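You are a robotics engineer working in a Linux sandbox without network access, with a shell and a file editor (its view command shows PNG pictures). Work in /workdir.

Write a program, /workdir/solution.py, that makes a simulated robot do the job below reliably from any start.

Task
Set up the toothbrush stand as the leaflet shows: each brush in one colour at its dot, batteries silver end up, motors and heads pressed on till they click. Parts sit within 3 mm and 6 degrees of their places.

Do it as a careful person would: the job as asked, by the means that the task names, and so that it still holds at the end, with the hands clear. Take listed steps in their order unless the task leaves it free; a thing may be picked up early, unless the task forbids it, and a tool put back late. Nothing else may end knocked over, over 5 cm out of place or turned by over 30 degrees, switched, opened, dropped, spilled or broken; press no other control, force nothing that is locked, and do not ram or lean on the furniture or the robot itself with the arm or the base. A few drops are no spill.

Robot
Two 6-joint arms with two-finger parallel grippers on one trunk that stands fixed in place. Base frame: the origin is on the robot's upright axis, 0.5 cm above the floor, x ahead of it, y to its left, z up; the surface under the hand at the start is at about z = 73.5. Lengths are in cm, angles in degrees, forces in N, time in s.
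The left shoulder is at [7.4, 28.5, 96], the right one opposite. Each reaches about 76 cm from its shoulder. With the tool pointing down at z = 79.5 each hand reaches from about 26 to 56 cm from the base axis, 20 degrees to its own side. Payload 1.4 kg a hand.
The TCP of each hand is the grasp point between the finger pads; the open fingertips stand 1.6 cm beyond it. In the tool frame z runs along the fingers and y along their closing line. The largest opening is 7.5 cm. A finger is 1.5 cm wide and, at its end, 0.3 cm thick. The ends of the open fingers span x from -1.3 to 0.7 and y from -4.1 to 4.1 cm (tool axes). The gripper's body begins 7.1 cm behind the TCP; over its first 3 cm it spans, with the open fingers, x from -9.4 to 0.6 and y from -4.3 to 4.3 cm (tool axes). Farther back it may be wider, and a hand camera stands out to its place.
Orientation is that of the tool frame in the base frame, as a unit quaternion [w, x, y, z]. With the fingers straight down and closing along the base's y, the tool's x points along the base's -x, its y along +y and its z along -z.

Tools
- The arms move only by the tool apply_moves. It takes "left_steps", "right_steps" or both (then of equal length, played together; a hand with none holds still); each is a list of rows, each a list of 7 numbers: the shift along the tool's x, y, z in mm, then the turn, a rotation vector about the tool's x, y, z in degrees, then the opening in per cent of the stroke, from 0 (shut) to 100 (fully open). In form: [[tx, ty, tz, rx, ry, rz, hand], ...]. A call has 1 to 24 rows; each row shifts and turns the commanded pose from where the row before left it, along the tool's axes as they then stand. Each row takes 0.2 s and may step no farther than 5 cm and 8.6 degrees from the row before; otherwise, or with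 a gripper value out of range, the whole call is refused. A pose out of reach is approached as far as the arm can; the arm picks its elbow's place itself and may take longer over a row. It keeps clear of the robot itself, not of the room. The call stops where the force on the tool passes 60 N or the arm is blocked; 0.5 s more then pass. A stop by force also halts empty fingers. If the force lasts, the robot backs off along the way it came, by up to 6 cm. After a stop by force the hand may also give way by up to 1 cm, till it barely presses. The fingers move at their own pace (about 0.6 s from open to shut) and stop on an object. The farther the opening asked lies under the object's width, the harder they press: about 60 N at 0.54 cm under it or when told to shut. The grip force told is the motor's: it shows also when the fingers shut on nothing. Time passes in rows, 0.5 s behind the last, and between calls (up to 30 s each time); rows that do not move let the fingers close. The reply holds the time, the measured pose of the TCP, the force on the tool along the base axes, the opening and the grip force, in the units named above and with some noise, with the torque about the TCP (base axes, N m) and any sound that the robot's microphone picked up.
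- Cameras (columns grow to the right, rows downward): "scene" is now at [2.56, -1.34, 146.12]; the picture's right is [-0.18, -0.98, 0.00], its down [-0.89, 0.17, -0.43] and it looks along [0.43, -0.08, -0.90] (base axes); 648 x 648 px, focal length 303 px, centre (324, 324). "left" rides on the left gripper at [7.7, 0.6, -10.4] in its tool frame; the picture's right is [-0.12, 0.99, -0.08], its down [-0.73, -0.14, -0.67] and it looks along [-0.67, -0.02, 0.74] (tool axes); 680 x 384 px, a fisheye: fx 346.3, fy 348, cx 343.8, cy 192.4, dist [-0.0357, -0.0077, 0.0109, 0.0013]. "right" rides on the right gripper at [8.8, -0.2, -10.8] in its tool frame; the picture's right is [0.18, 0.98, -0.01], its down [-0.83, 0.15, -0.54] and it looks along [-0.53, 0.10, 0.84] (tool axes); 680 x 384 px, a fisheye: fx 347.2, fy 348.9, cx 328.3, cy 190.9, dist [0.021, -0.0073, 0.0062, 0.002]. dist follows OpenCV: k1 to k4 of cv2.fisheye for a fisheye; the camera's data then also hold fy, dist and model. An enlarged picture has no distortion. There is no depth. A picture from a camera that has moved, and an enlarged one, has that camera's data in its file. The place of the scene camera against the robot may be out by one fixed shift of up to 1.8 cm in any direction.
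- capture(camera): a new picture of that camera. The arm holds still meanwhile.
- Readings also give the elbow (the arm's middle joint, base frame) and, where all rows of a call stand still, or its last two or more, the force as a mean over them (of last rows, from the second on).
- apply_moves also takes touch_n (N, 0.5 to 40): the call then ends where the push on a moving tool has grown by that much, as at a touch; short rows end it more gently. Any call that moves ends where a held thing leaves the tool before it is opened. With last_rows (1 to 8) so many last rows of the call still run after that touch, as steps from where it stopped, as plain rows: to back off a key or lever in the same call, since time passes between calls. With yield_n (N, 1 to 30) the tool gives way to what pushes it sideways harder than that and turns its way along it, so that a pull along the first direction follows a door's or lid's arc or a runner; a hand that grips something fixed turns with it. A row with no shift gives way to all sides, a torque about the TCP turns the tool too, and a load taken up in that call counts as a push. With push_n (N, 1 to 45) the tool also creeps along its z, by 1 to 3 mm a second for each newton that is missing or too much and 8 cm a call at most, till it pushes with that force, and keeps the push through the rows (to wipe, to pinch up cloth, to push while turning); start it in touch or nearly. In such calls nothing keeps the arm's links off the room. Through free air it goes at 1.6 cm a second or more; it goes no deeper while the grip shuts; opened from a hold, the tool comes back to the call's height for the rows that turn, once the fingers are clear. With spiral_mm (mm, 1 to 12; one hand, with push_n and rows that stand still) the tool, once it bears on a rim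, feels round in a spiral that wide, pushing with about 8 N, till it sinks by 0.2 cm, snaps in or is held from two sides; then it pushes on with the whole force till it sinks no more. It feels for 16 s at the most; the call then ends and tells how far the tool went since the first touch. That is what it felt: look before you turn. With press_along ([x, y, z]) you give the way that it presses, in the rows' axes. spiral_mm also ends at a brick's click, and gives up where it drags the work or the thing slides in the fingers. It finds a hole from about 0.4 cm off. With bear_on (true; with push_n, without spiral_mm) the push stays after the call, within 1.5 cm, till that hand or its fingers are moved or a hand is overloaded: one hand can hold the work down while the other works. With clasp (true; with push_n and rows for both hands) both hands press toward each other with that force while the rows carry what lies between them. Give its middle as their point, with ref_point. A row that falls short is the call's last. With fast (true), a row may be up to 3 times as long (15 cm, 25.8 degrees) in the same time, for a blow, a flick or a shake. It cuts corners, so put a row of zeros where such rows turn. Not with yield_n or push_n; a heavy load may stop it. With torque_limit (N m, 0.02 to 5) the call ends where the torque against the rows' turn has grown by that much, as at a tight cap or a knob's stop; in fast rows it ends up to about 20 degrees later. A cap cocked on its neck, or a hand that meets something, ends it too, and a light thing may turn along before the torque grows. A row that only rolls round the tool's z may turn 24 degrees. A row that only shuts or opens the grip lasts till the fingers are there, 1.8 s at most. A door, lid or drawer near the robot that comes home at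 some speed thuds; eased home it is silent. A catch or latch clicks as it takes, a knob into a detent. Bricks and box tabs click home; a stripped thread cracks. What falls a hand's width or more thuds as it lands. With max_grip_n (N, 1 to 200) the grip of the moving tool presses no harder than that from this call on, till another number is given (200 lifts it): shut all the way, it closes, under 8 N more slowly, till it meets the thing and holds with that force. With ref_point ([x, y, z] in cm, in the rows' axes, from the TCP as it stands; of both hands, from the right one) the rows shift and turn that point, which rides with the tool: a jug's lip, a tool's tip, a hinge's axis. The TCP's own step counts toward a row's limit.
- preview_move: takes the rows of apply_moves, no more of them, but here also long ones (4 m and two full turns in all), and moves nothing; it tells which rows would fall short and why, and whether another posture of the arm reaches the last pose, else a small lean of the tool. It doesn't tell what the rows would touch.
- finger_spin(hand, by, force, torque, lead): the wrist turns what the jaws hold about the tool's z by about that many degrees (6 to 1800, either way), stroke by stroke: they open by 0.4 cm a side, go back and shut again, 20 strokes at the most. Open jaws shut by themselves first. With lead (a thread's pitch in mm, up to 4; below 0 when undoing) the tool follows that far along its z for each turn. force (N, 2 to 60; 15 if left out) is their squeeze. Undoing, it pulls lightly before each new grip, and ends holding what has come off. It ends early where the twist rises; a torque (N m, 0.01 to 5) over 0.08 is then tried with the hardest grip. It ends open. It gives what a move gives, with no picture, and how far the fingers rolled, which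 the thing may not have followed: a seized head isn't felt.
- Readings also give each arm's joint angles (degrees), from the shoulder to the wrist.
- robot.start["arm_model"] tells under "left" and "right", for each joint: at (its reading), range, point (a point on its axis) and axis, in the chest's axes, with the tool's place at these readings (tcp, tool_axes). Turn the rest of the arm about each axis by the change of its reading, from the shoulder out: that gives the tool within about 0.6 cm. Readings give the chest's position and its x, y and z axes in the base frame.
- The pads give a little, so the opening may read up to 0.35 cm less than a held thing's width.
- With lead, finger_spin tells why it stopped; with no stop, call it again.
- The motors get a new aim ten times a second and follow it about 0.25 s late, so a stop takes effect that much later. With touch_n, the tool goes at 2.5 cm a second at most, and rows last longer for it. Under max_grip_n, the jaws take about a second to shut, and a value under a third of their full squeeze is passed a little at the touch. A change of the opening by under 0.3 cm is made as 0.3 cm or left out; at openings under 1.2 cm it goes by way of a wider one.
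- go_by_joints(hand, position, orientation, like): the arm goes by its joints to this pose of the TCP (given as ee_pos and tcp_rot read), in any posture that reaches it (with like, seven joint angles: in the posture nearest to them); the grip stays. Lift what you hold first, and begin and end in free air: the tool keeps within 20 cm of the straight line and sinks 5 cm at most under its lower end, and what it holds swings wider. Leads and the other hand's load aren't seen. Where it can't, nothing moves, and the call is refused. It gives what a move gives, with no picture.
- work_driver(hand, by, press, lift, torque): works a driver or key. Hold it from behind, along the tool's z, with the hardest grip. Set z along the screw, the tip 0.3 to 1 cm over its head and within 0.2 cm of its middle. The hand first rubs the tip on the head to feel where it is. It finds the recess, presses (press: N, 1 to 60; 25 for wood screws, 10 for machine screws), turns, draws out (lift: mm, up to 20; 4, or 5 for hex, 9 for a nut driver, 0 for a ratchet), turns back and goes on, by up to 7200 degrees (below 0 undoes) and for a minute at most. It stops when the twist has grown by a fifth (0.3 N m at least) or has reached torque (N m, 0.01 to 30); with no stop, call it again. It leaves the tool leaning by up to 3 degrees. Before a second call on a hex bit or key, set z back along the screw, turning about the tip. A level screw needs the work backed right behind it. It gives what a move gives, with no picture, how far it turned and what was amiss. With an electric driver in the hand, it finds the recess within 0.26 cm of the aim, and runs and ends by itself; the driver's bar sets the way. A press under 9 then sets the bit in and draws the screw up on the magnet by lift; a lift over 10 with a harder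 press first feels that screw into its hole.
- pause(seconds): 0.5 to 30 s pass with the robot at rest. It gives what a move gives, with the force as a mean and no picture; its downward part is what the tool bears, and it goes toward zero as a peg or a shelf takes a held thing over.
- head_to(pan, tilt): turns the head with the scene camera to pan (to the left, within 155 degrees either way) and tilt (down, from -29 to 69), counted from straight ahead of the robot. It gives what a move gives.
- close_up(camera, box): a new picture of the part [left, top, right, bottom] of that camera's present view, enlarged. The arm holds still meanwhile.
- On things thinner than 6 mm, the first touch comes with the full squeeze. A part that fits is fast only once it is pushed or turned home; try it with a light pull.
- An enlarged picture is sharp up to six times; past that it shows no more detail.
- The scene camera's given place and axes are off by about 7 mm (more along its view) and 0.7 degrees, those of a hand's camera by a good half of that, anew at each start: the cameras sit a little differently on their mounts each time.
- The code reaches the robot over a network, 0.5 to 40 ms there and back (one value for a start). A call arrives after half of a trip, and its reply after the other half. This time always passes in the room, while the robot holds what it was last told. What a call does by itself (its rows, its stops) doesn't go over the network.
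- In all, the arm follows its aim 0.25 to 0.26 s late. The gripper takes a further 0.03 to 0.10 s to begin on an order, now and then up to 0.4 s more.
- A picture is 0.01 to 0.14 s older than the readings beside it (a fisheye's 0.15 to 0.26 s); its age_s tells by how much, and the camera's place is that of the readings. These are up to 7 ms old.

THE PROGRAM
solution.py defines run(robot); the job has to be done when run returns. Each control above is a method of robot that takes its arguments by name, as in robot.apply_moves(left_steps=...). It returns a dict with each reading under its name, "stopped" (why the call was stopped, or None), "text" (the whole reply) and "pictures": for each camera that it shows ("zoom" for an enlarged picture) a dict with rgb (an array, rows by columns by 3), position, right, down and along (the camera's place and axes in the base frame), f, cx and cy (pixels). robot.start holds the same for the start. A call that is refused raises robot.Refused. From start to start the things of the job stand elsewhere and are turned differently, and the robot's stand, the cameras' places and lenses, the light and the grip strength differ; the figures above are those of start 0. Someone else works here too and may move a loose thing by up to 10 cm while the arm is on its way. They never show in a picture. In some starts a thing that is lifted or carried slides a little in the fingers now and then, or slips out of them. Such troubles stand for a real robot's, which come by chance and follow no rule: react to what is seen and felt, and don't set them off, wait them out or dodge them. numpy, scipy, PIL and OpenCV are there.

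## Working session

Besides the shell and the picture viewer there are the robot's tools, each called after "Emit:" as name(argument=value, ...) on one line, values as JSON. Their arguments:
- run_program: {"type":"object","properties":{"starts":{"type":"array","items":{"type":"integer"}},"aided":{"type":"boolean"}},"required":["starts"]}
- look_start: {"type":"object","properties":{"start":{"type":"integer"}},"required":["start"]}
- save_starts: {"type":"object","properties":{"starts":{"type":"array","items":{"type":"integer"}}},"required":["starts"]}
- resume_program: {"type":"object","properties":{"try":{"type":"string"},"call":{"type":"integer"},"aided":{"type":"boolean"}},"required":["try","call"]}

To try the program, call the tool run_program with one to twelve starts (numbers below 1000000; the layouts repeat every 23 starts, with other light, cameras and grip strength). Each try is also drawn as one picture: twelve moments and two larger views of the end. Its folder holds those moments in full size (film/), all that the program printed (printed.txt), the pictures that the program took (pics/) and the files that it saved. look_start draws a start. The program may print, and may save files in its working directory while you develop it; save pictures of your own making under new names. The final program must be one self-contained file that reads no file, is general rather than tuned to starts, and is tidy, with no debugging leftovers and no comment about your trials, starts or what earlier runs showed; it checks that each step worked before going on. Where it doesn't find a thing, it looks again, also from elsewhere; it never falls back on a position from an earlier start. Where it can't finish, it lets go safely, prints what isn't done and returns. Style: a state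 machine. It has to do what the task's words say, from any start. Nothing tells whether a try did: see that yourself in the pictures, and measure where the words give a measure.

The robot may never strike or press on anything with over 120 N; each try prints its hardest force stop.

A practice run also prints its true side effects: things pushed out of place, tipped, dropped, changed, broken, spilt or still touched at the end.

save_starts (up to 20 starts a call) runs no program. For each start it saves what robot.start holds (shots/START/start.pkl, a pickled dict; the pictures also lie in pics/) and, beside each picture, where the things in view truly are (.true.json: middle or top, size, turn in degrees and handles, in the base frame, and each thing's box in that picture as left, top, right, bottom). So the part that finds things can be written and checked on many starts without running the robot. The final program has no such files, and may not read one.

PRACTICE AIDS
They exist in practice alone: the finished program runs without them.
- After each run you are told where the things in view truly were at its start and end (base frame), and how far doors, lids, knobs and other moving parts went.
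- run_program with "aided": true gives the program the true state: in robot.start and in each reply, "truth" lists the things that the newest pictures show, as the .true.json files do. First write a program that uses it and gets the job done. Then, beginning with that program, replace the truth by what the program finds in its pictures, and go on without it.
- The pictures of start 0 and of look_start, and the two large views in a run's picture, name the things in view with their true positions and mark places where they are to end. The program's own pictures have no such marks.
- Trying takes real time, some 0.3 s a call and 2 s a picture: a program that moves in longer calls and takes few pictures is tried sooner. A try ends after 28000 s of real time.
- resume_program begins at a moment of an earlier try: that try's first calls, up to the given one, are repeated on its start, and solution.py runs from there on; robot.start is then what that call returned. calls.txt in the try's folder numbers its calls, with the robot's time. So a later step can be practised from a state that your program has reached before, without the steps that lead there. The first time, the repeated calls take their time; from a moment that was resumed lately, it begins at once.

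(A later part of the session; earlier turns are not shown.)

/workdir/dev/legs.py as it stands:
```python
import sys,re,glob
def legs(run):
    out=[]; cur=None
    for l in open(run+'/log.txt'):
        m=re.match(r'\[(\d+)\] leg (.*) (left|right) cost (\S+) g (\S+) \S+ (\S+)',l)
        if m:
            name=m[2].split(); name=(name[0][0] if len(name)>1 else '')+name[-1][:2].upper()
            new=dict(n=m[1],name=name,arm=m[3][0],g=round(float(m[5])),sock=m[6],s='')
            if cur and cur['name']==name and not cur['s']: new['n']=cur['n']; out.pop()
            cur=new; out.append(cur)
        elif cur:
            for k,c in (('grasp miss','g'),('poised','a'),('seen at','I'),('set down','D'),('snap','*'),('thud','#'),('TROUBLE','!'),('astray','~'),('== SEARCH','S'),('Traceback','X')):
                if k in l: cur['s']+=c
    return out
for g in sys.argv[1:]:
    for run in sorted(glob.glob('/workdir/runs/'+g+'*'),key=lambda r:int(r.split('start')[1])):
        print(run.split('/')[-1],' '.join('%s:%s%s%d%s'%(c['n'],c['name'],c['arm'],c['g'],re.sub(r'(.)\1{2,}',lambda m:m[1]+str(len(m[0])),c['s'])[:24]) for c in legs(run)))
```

Emit:
run_program(starts=[2,3,4,7,10,11,12,21], aided=true)

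```text
start 2: the program ran to its end; ended at 1395 s after 896 calls; force stops 0; side effects: brushes green head is still touched; picture: runs/023_start2/film.png
truly, at the start (base frame, cm): toothbrush stand middle [38.7, 4.9, 75.1], turned 108.0 degrees; blue brush handle middle [37.9, 32.6, 76.5], turned -8.0 degrees; battery middle [59.7, -2.1, 75.5], turned 151.0 degrees; red brush handle middle [29.8, 33.3, 76.5], turned 78.0 degrees; battery middle [55.2, -0.6, 75.5], turned -161.0 degrees; green brush handle middle [56.2, 17.0, 76.5], turned -124.0 degrees; battery middle [65.6, -38.4, 75.5], turned 23.0 degrees; yellow rinsing beaker middle [68.3, -27.3, 77.2], turned 132.0 degrees; teal toothpaste tube middle [32.3, -36.1, 78.6], turned -167.0 degrees; blue brush motor middle [51.9, 37.7, 74.3], turned 97.0 degrees; blue brush head middle [53.3, -30.3, 76.9], turned -54.0 degrees; red brush motor middle [47.1, 24.4, 74.3], turned -3.0 degrees; red brush head middle [52.4, -33.2, 76.9], turned -83.0 degrees; green brush motor middle [43.9, 34.6, 74.3], turned 85.0 degrees; green brush head middle [52.8, -26.3, 76.9], turned -98.0 degrees; spares holder middle [51.8, -29.9, 74.1], turned -83.0 degrees
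truly, at the end (base frame, cm): toothbrush stand middle [38.7, 4.9, 75.1], turned 108.0 degrees; blue brush handle middle [39.8, 0.8, 78.0], turned -59.0 degrees; battery middle [39.8, 0.7, 80.2], turned 164.0 degrees; red brush handle middle [38.0, 6.0, 78.0], turned 65.0 degrees; battery middle [38.1, 6.0, 80.2], turned -161.0 degrees; green brush handle middle [36.3, 11.1, 78.0], turned -108.0 degrees; yellow rinsing beaker middle [68.3, -27.3, 77.2], turned 132.0 degrees; teal toothpaste tube middle [32.3, -36.1, 78.6], turned -167.0 degrees; blue brush motor middle [39.8, 0.8, 83.9], turned 160.0 degrees; blue brush head middle [39.9, 0.8, 88.9], turned 109.0 degrees; red brush motor middle [38.0, 6.0, 83.9], turned 154.0 degrees; red brush head middle [38.2, 6.0, 88.9], turned 109.0 degrees; green brush motor middle [36.3, 11.1, 83.9], turned 143.0 degrees; green brush head middle [37.1, 12.4, 88.9], turned 111.0 degrees; toothbrush leaflet middle [75.9, 1.7, 86.9], turned -82.0 degrees
carry: the green head isn't in the fingers as it should be
carry: there is no free way for the arm
carry: there is no free way for the arm
carry: there is no free way for the arm
carry: there is no free way for the arm
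carry: there is no free way for the arm
carry: there is no free way for the arm
carry: there is no free way for the arm
carry: there is no free way for the arm
carry: there is no free way for the arm
carry: there is no free way for the arm
carry: there is no free way for the arm
carry: there is no free way for the arm
carry: there is no free way for the arm
carry: there is no free way for the arm
carry: there is no free way for the arm
Not done: green head, tube, beaker

start 3: the program ran to its end; ended at 1472 s after 992 calls; force stops 0; side effects: none; picture: runs/023_start3/film.png
truly, at the start (base frame, cm): toothbrush stand middle [43.1, 7.9, 76.3], turned 98.0 degrees; blue brush handle middle [62.2, 18.9, 77.7], turned -138.0 degrees; battery middle [51.3, -18.3, 76.7], turned 121.0 degrees; red brush handle middle [46.6, -23.4, 77.7], turned -33.0 degrees; battery middle [68.5, 13.5, 76.7], turned 155.0 degrees; green brush handle middle [48.3, 55.0, 77.7], turned -25.0 degrees; battery middle [52.3, -21.6, 76.7], turned 125.0 degrees; yellow rinsing beaker middle [57.7, 5.6, 78.4], turned 37.0 degrees; teal toothpaste tube middle [41.1, 35.8, 79.9], turned -140.0 degrees; blue brush motor middle [57.2, 23.8, 75.5], turned 92.0 degrees; blue brush head middle [66.6, -16.3, 78.1], turned -49.0 degrees; red brush motor middle [53.0, 40.8, 75.5], turned 47.0 degrees; red brush head middle [62.4, -6.8, 78.1], turned -87.0 degrees; green brush motor middle [47.4, 49.3, 75.5], turned -2.0 degrees; green brush head middle [65.7, -11.3, 78.1], turned -73.0 degrees
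truly, at the end (base frame, cm): toothbrush stand middle [43.6, 8.2, 76.3], turned 100.0 degrees; blue brush handle middle [44.2, 3.8, 79.3], turned -165.0 degrees; red brush handle middle [43.1, 9.3, 79.3], turned 17.0 degrees; battery middle [42.3, 14.8, 81.6], turned 145.0 degrees; green brush handle middle [42.3, 14.8, 79.3], turned -80.0 degrees; yellow rinsing beaker middle [45.2, -2.7, 80.0], turned 66.0 degrees; teal toothpaste tube middle [41.3, 20.0, 81.5], turned -80.0 degrees; blue brush motor middle [44.2, 3.8, 85.4], turned 151.0 degrees; blue brush head middle [44.3, 3.8, 90.5], turned 99.0 degrees; red brush motor middle [43.1, 9.3, 85.4], turned 130.0 degrees; red brush head middle [43.3, 9.3, 90.5], turned 100.0 degrees; green brush motor middle [42.3, 14.8, 85.4], turned 158.0 degrees; green brush head middle [42.4, 14.8, 90.5], turned 99.0 degrees
truly, parts that move: bathroom door lever turns from 0 (shut) to 40 (open) degrees: -0 at the start, -0 to -0 on the way, -0 at the end
The stand is set up.

start 4: the program ran to its end; ended at 1355 s after 899 calls; force stops 0; side effects: none; picture: runs/023_start4/film.png
truly, at the start (base frame, cm): toothbrush stand middle [31.2, 13.1, 75.0], turned -99.0 degrees; blue brush handle middle [20.5, 41.9, 76.4], turned 134.0 degrees; battery middle [46.4, -5.6, 75.4], turned -179.0 degrees; red brush handle middle [42.2, 38.4, 76.4], turned -39.0 degrees; battery middle [51.9, -2.9, 75.4], turned 155.0 degrees; green brush handle middle [18.9, 35.8, 76.4], turned 157.0 degrees; battery middle [56.2, -13.3, 75.4], turned -108.0 degrees; yellow rinsing beaker middle [34.8, -9.0, 77.1], turned -114.0 degrees; teal toothpaste tube middle [31.7, -29.9, 78.5], turned -8.0 degrees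; blue brush motor middle [52.0, 47.9, 74.3], turned 29.0 degrees; blue brush head middle [46.8, -10.0, 76.8], turned -52.0 degrees; red brush motor middle [38.4, 52.7, 74.3], turned 156.0 degrees; red brush head middle [49.9, -13.7, 76.8], turned -81.0 degrees; green brush motor middle [38.6, 32.1, 74.3], turned 13.0 degrees; green brush head middle [51.5, -17.9, 76.8], turned -44.0 degrees; spares holder middle [46.1, -16.4, 74.1], turned -71.0 degrees
truly, at the end (base frame, cm): toothbrush stand middle [31.2, 13.2, 75.0], turned -99.0 degrees; blue brush handle middle [32.1, 17.3, 78.0], turned -144.0 degrees; red brush handle middle [31.3, 11.9, 78.0], turned -90.0 degrees; green brush handle middle [30.4, 6.7, 78.0], turned 64.0 degrees; yellow rinsing beaker middle [33.2, 23.5, 78.6], turned -34.0 degrees; teal toothpaste tube middle [29.6, 1.7, 80.0], turned 82.0 degrees; blue brush motor middle [32.1, 17.3, 83.8], turned 167.0 degrees; blue brush head middle [32.0, 17.3, 88.7], turned -98.0 degrees; red brush motor middle [31.3, 11.9, 83.8], turned 132.0 degrees; red brush head middle [31.2, 12.0, 88.7], turned -98.0 degrees; green brush motor middle [30.4, 6.7, 83.8], turned 147.0 degrees; green brush head middle [30.3, 6.7, 88.7], turned -100.0 degrees; spares holder middle [46.1, -16.4, 74.1], turned -71.0 degrees; toothbrush leaflet middle [66.6, 20.2, 87.2], turned -93.0 degrees
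carry: there is no free way for the arm
carry: there is no free way for the arm
carry: there is no free way for the arm
carry: there is no free way for the arm
The stand is set up.

start 7: the program ran to its end; ended at 1316 s after 926 calls; force stops 0; side effects: none; picture: runs/023_start7/film.png
truly, at the start (base frame, cm): toothbrush stand middle [30.5, 5.4, 76.6], turned -85.0 degrees; blue brush handle middle [48.3, 40.5, 78.0], turned -43.0 degrees; battery middle [50.0, -9.4, 77.0], turned -9.0 degrees; red brush handle middle [40.9, 49.6, 78.0], turned 33.0 degrees; battery middle [32.7, -17.1, 77.0], turned 163.0 degrees; green brush handle middle [44.1, 7.4, 78.0], turned -143.0 degrees; battery middle [38.3, -23.1, 77.0], turned 172.0 degrees; yellow rinsing beaker middle [33.2, -26.2, 78.7], turned -136.0 degrees; teal toothpaste tube middle [42.9, 2.4, 80.1], turned 154.0 degrees; blue brush motor middle [33.4, 47.3, 75.9], turned 115.0 degrees; blue brush head middle [50.5, -19.0, 78.4], turned -70.0 degrees; red brush motor middle [19.6, 32.4, 75.9], turned -145.0 degrees; red brush head middle [50.4, -22.9, 78.4], turned -101.0 degrees; green brush motor middle [37.8, 28.4, 75.9], turned -128.0 degrees; green brush head middle [48.4, -16.9, 78.4], turned -75.0 degrees; toothbrush leaflet middle [61.3, 16.0, 88.3], turned -84.0 degrees
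truly, at the end (base frame, cm): toothbrush stand middle [30.5, 5.4, 76.6], turned -85.0 degrees; blue brush handle middle [30.4, 9.8, 79.5], turned -61.0 degrees; red brush handle middle [30.9, 4.3, 79.5], turned 17.0 degrees; battery middle [30.8, 4.3, 81.7], turned -177.0 degrees; green brush handle middle [31.3, -1.1, 79.5], turned 108.0 degrees; battery middle [30.3, 9.8, 81.7], turned 167.0 degrees; yellow rinsing beaker middle [29.7, 16.1, 80.2], turned -82.0 degrees; teal toothpaste tube middle [31.8, -6.1, 81.6], turned 93.0 degrees; blue brush motor middle [30.4, 9.8, 85.4], turned 90.0 degrees; blue brush head middle [30.2, 9.8, 90.4], turned -85.0 degrees; red brush motor middle [30.9, 4.3, 85.4], turned 104.0 degrees; red brush head middle [30.7, 4.3, 90.4], turned -85.0 degrees; green brush motor middle [31.3, -1.1, 85.4], turned 50.0 degrees; green brush head middle [31.2, -1.1, 90.4], turned -84.0 degrees; spares holder middle [48.8, -20.9, 75.6], turned -75.0 degrees; toothbrush leaflet middle [61.3, 16.0, 88.3], turned -84.0 degrees
approach: there is no free way for the arm
carry: there is no free way for the arm
carry: there is no free way for the arm
The stand is set up.

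start 10: the program ran to its end; ended at 1241 s after 808 calls; force stops 0; side effects: none; picture: runs/023_start10/film.png
truly, at the start (base frame, cm): toothbrush stand middle [39.2, 10.1, 75.1], turned -85.0 degrees; blue brush handle middle [26.8, 37.9, 76.5], turned 23.0 degrees; battery middle [45.5, -30.7, 75.5], turned 51.0 degrees; red brush handle middle [54.4, 42.9, 76.5], turned -155.0 degrees; battery middle [42.9, -35.4, 75.5], turned 43.0 degrees; green brush handle middle [52.3, 3.8, 76.5], turned -76.0 degrees; battery middle [62.8, -25.2, 75.5], turned -41.0 degrees; yellow rinsing beaker middle [25.4, -3.3, 77.2], turned 4.0 degrees; teal toothpaste tube middle [33.9, -18.7, 78.6], turned -173.0 degrees; blue brush motor middle [37.5, 30.5, 74.4], turned -88.0 degrees; blue brush head middle [53.3, -16.3, 76.9], turned -109.0 degrees; red brush motor middle [51.3, 14.8, 74.4], turned 73.0 degrees; red brush head middle [51.9, -20.3, 76.9], turned -109.0 degrees; green brush motor middle [45.8, 44.2, 76.5], turned -102.0 degrees; green brush head middle [54.7, -12.2, 76.9], turned -109.0 degrees; toothbrush leaflet middle [71.0, 10.1, 87.5], turned -88.0 degrees
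truly, at the end (base frame, cm): toothbrush stand middle [39.2, 10.1, 75.1], turned -85.0 degrees; blue brush handle middle [39.0, 14.4, 78.0], turned -86.0 degrees; battery middle [40.0, 3.6, 80.2], turned 93.0 degrees; red brush handle middle [39.6, 9.1, 78.0], turned -171.0 degrees; battery middle [39.0, 14.4, 80.2], turned 66.0 degrees; green brush handle middle [40.0, 3.6, 78.0], turned -80.0 degrees; yellow rinsing beaker middle [38.4, 20.7, 78.7], turned 139.0 degrees; teal toothpaste tube middle [40.6, -1.4, 80.1], turned -85.0 degrees; blue brush motor middle [39.0, 14.4, 83.9], turned 179.0 degrees; blue brush head middle [38.9, 14.4, 88.8], turned -84.0 degrees; red brush motor middle [39.6, 9.1, 83.9], turned 144.0 degrees; red brush head middle [39.4, 9.0, 88.8], turned -85.0 degrees; green brush motor middle [40.0, 3.6, 83.9], turned -108.0 degrees; green brush head middle [39.9, 3.6, 88.8], turned -86.0 degrees; spares holder middle [50.4, -15.0, 74.2], turned -109.0 degrees
The stand is set up.

start 11: the program ran to its end; ended at 1323 s after 895 calls; force stops 0; side effects: none; picture: runs/023_start11/film.png
truly, at the start (base frame, cm): toothbrush stand middle [41.1, -8.2, 76.7], turned -20.0 degrees; blue brush handle middle [54.6, 25.6, 78.1], turned 24.0 degrees; battery middle [35.4, -36.0, 77.1], turned 90.0 degrees; red brush handle middle [41.0, 23.4, 78.1], turned 21.0 degrees; battery middle [31.5, -52.8, 77.1], turned 115.0 degrees; green brush handle middle [48.1, 14.6, 78.1], turned 60.0 degrees; battery middle [26.0, -60.7, 77.1], turned 21.0 degrees; yellow rinsing beaker middle [30.9, -39.6, 78.8], turned -105.0 degrees; teal toothpaste tube middle [41.8, -29.3, 80.2], turned -10.0 degrees; blue brush motor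 middle [65.8, 5.2, 76.0], turned -55.0 degrees; blue brush head middle [41.8, -53.6, 78.5], turned -109.0 degrees; red brush motor middle [66.2, 12.5, 76.0], turned -47.0 degrees; red brush head middle [47.4, -51.5, 78.5], turned -104.0 degrees; green brush motor middle [46.1, 8.9, 76.0], turned 117.0 degrees; green brush head middle [45.3, -46.4, 78.5], turned -130.0 degrees; spares holder middle [43.6, -49.8, 75.8], turned -117.0 degrees
truly, at the end (base frame, cm): toothbrush stand middle [41.1, -8.2, 76.7], turned -20.0 degrees; blue brush handle middle [37.2, -6.6, 79.6], turned -25.0 degrees; battery middle [37.2, -6.7, 81.8], turned 140.0 degrees; red brush handle middle [42.2, -8.4, 79.6], turned 23.0 degrees; green brush handle middle [47.2, -10.2, 79.6], turned 71.0 degrees; battery middle [42.2, -8.4, 81.8], turned -1.0 degrees; yellow rinsing beaker middle [31.3, -4.5, 80.3], turned 66.0 degrees; teal toothpaste tube middle [52.0, -12.0, 81.7], turned -19.0 degrees; blue brush motor middle [37.2, -6.6, 85.4], turned 141.0 degrees; blue brush head middle [37.1, -6.7, 90.3], turned -19.0 degrees; red brush motor middle [42.2, -8.4, 85.4], turned 148.0 degrees; red brush head middle [42.2, -8.5, 90.3], turned -19.0 degrees; green brush motor middle [47.2, -10.2, 85.4], turned 44.0 degrees; green brush head middle [47.2, -10.3, 90.3], turned -21.0 degrees; spares holder middle [43.6, -49.8, 75.8], turned -117.0 degrees; toothbrush leaflet middle [69.5, -28.3, 88.1], turned -95.0 degrees
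check: the tube isn't home yet
The stand is set up.

start 12: the program ran to its end; ended at 1525 s after 972 calls; force stops 0; side effects: none; picture: runs/023_start12/film.png
truly, at the start (base frame, cm): toothbrush stand middle [35.5, 21.0, 75.1], turned -67.0 degrees; blue brush handle middle [68.9, 45.2, 76.6], turned 147.0 degrees; battery middle [37.6, -11.0, 75.5], turned -124.0 degrees; red brush handle middle [23.0, 40.4, 76.6], turned 55.0 degrees; battery middle [51.1, 23.6, 75.5], turned -15.0 degrees; green brush handle middle [32.8, -25.6, 76.6], turned -138.0 degrees; battery middle [51.9, 4.7, 75.5], turned 112.0 degrees; yellow rinsing beaker middle [30.4, 48.5, 77.3], turned -9.0 degrees; teal toothpaste tube middle [56.1, 43.5, 78.7], turned 2.0 degrees; blue brush motor middle [53.6, 10.9, 76.6], turned -47.0 degrees; blue brush head middle [55.1, -2.8, 77.0], turned -79.0 degrees; red brush motor middle [22.6, 53.5, 74.4], turned -125.0 degrees; red brush head middle [58.1, -11.1, 77.0], turned -49.0 degrees; green brush motor middle [43.0, 44.9, 74.4], turned -30.0 degrees; green brush head middle [55.3, -6.2, 77.0], turned -72.0 degrees; spares holder middle [54.8, -9.2, 74.1], turned -68.0 degrees
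truly, at the end (base frame, cm): toothbrush stand middle [35.5, 21.0, 75.1], turned -67.0 degrees; blue brush handle middle [33.9, 25.1, 78.1], turned -144.0 degrees; battery middle [38.3, 14.9, 80.4], turned -115.0 degrees; red brush handle middle [36.1, 20.1, 78.1], turned 99.0 degrees; battery middle [34.0, 25.1, 80.4], turned -9.0 degrees; green brush handle middle [38.3, 14.9, 78.1], turned -128.0 degrees; yellow rinsing beaker middle [31.4, 31.2, 78.8], turned 9.0 degrees; teal toothpaste tube middle [40.3, 10.0, 80.3], turned -67.0 degrees; blue brush motor middle [33.9, 25.1, 84.2], turned -34.0 degrees; blue brush head middle [33.8, 25.1, 89.3], turned -69.0 degrees; red brush motor middle [36.1, 20.1, 84.2], turned -55.0 degrees; red brush head middle [36.0, 20.0, 89.3], turned -67.0 degrees; green brush motor middle [38.3, 14.9, 84.2], turned 138.0 degrees; green brush head middle [38.2, 14.9, 89.3], turned -67.0 degrees; spares holder middle [54.8, -9.2, 74.1], turned -68.0 degrees
truly, parts that move: bathroom door lever turns from 0 (shut) to 40 (open) degrees: -0 at the start, -0 to -0 on the way, -0 at the end
check: the red head isn't where it was
The stand is set up.

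start 21: the program did not end by itself; ended at 635 s after 470 calls; force stops 0; side effects: brushes red handle is still touched; picture: runs/023_start21/film.png
truly, at the start (base frame, cm): toothbrush stand middle [37.9, -6.5, 76.7], turned -93.0 degrees; blue brush handle middle [50.2, 14.4, 78.1], turned 70.0 degrees; battery middle [57.1, -33.7, 77.1], turned -170.0 degrees; red brush handle middle [56.4, 5.5, 78.1], turned 171.0 degrees; battery middle [62.1, -36.1, 77.1], turned 126.0 degrees; green brush handle middle [51.1, -10.3, 78.1], turned -137.0 degrees; battery middle [47.2, -43.8, 77.1], turned 79.0 degrees; yellow rinsing beaker middle [41.4, -42.0, 78.8], turned -37.0 degrees; teal toothpaste tube middle [31.5, -35.7, 80.2], turned 39.0 degrees; blue brush motor middle [43.0, 21.7, 76.0], turned 161.0 degrees; blue brush head middle [49.2, -28.4, 78.5], turned -112.0 degrees; red brush motor middle [59.0, 25.5, 76.0], turned -3.0 degrees; red brush head middle [52.2, -24.9, 78.5], turned -85.0 degrees; green brush motor middle [35.4, 20.3, 76.0], turned 170.0 degrees; green brush head middle [50.5, -36.5, 78.5], turned -88.0 degrees; spares holder middle [47.8, -30.1, 75.7], turned -97.0 degrees
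truly, at the end (base frame, cm): toothbrush stand middle [45.5, -16.1, 76.7], turned -102.0 degrees; blue brush handle middle [45.5, -17.4, 79.6], turned 36.0 degrees; battery middle [58.4, -33.9, 77.1], turned -171.0 degrees; red brush handle middle [43.5, -15.0, 85.0], turned 144.0 degrees; battery middle [62.1, -36.1, 77.1], turned 126.0 degrees; green brush handle middle [52.5, -10.7, 78.1], turned -135.0 degrees; battery middle [47.2, -43.8, 77.1], turned 79.0 degrees; yellow rinsing beaker middle [41.4, -42.0, 78.8], turned -37.0 degrees; teal toothpaste tube middle [31.5, -35.7, 80.2], turned 39.0 degrees; blue brush motor middle [43.0, 21.7, 76.0], turned 161.0 degrees; blue brush head middle [53.9, -31.2, 78.5], turned -112.0 degrees; red brush motor middle [59.0, 25.5, 76.0], turned -3.0 degrees; red brush head middle [56.5, -27.6, 78.5], turned -84.0 degrees; green brush motor middle [35.4, 20.3, 76.0], turned 170.0 degrees; green brush head middle [55.0, -39.2, 78.5], turned -88.0 degrees; spares holder middle [52.6, -32.8, 75.7], turned -96.0 degrees
check: the blue handle isn't home yet
```

```bash
cd /workdir && ls && wc -l src/*.py && python3 dev/legs.py 023 | cut -c1-600
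```

```text
dev
pics
runs
shots
solution.py
src
start0
   203 src/a_base.py
   425 src/b_vision.py
   188 src/c_parts.py
   322 src/d_arm.py
   162 src/e_space.py
   131 src/f_see.py
   237 src/g_find.py
   284 src/h_plan.py
   137 src/i_track.py
   575 src/k_job.py
   126 src/z_dbg.py
  2790 total
023_start2 63:bHAl10gaaI 98:rHAl10ga3I 141:gHAl15ggaaI 184:BAr35ga3I 232:BAr35gaaI 272:BAr35gaaI 309:bMOl90ggD 336:bMOl55gD 361:bMOr10gaaI* 402:rMOl80gD 426:rMOl55gD 449:rMOl10gaaI* 493:gMOl80gD 516:gMOl55gD 540:gMOl10ga5Ia3I* 618:bHEr25gaaI* 673:rHEr25ga3I* 738:gHEr25ga7I! 850:gHEr25! 855:gHEr25! 858:gHEr25! 861:gHEr25! 864:gHEr25! 867:gHEr25! 870:gHEr25! 873:gHEr25! 876:gHEr25! 879:gHEr25! 882:gHEr25! 885:gHEr25! 888:gHEr25! 891:gHEr25! 894:gHEr25!
023_start3 59:bHAl30gaaI 96:rHAr25gaaI 134:gHAl15gga3I 185:BAr20ga3I 228:BAr25ggaaI 271:BAl45gaaI 309:bMOl55gD 333:bMOl10gaaI* 380:rMOl90ggD 411:rMOl55gD 434:rMOl10gaaI* 484:gMOl85gD 507:gMOl55gD 531:gMOl10gaaIaaI* 601:bHEr45ggD 631:bHEr30ga3I* 694:rHEl60ggD 729:rHEl20ga3I* 789:gHEr40g3D 823:gHEl30gaaIaaI* 894:TUl-10ggaaI 937:BEr45gaI
023_start4 62:bHAl-35gaaI 98:rHAl10gaI 129:gHAl-40gaaI 171:BAr10gaaI 208:BAr20ggaaI 248:BAl30ga4I 297:bMOl100gD 322:bMOl55gD 346:bMOl10gaaI* 397:rMOl-40g! 414:rMOl-40! 417:rMOl-40! 420:rMOl-40! 423:rMOl-40D 436:gMOl70gD 460:gMOl55gD 483:gMOl10ga3I* 534:rMOl5gaaI* 578:bHEl30ga3I* 635:rHEr15ga5I* 695:gHEr20ga3I* 753:TUr5ggD 779:TUr40gaaI 820:BEl10g3aaI
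023_start7 62:bHAl10ggaI 97:rHAl5gaI 129:gHAl5ga3I 177:BAr10gga4I 232:BAr10ga4I 280:BAr10gaaI 318:bMOl90gD 342:bMOl55gD 367:bMOl10gaaI* 417:rMOl-125gD 440:rMOl-40gD 464:rMOl10gaI* 510:gMOl-60gD 533:gMOl-40gD 557:gMOl10gaI* 600:bHEr20gaaI* 649:rHEr10ga4I* 710:gHEr10ga3I* 766:TUl5ga5I 826:BEl60! 831:BEl55g! 846:BEl55! 849:BEl55a5I
023_start10 61:bHAl10gaaI 108:rHAl10gaI 145:gHAl15ggaaI 189:BAr15gaaI 226:BAr30gaaI 264:BAr30gaaI 304:bMOl80gD 328:bMOl50gD 352:bMOl10gaaI* 393:rMOl55gD 418:rMOl10gaaI* 454:gMOl10gaI* 490:bHEr10gD 517:bHEl5gaaI* 570:rHEr25gaaI* 621:gHEr20gaaI* 672:TUr5gD 695:TUr40ggaaI 745:BEl5ggaaI
023_start11 63:bHAl15gaaI 102:rHAl20gaaI 141:gHAl30gaaI 183:BAr5gaI 217:BAr5ga4I 270:BAr10gaaI 311:bMOl130gD 336:bMOl55gD 359:bMOr10ga4I* 418:rMOl125gD 443:rMOl55gD 466:rMOr10gaaI* 507:gMOl-40gD 530:gMOr10ga4I* 587:bHEr10ga4I* 653:rHEr15ga4I* 718:gHEr20gaaI* 769:TUr65ga3I! 816:TUr70g 833:BEr5gaaI
023_start12 60:bHAl65gga3I 121:rHAl0gaaIIaaI 183:gHAr30ga3I 226:BAr30gaaI 264:BAl10ga4I 316:BAl15ggaaI 361:bMOl15ggaaI* 407:rMOl-80gD 430:rMOl-40gD 455:rMOl10gaI* 491:gMOl90gD 514:gMOl55gD 537:gMOl10ggaaI* 582:bHEl35ggaaI* 643:rHEr30gD!S 680:rHEr-90gD 703:rHEl-35gD 727:rHEl10ga4I* 784:gHEr35ggaaI* 842:TUl20gD 866:TUr40gaaI 906:BEl5ga3I
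023_start21 63:bHAl15ga4IaaI! 154:bHAr10gga3I 205:rHAl30gga10Ia5Ia5
```

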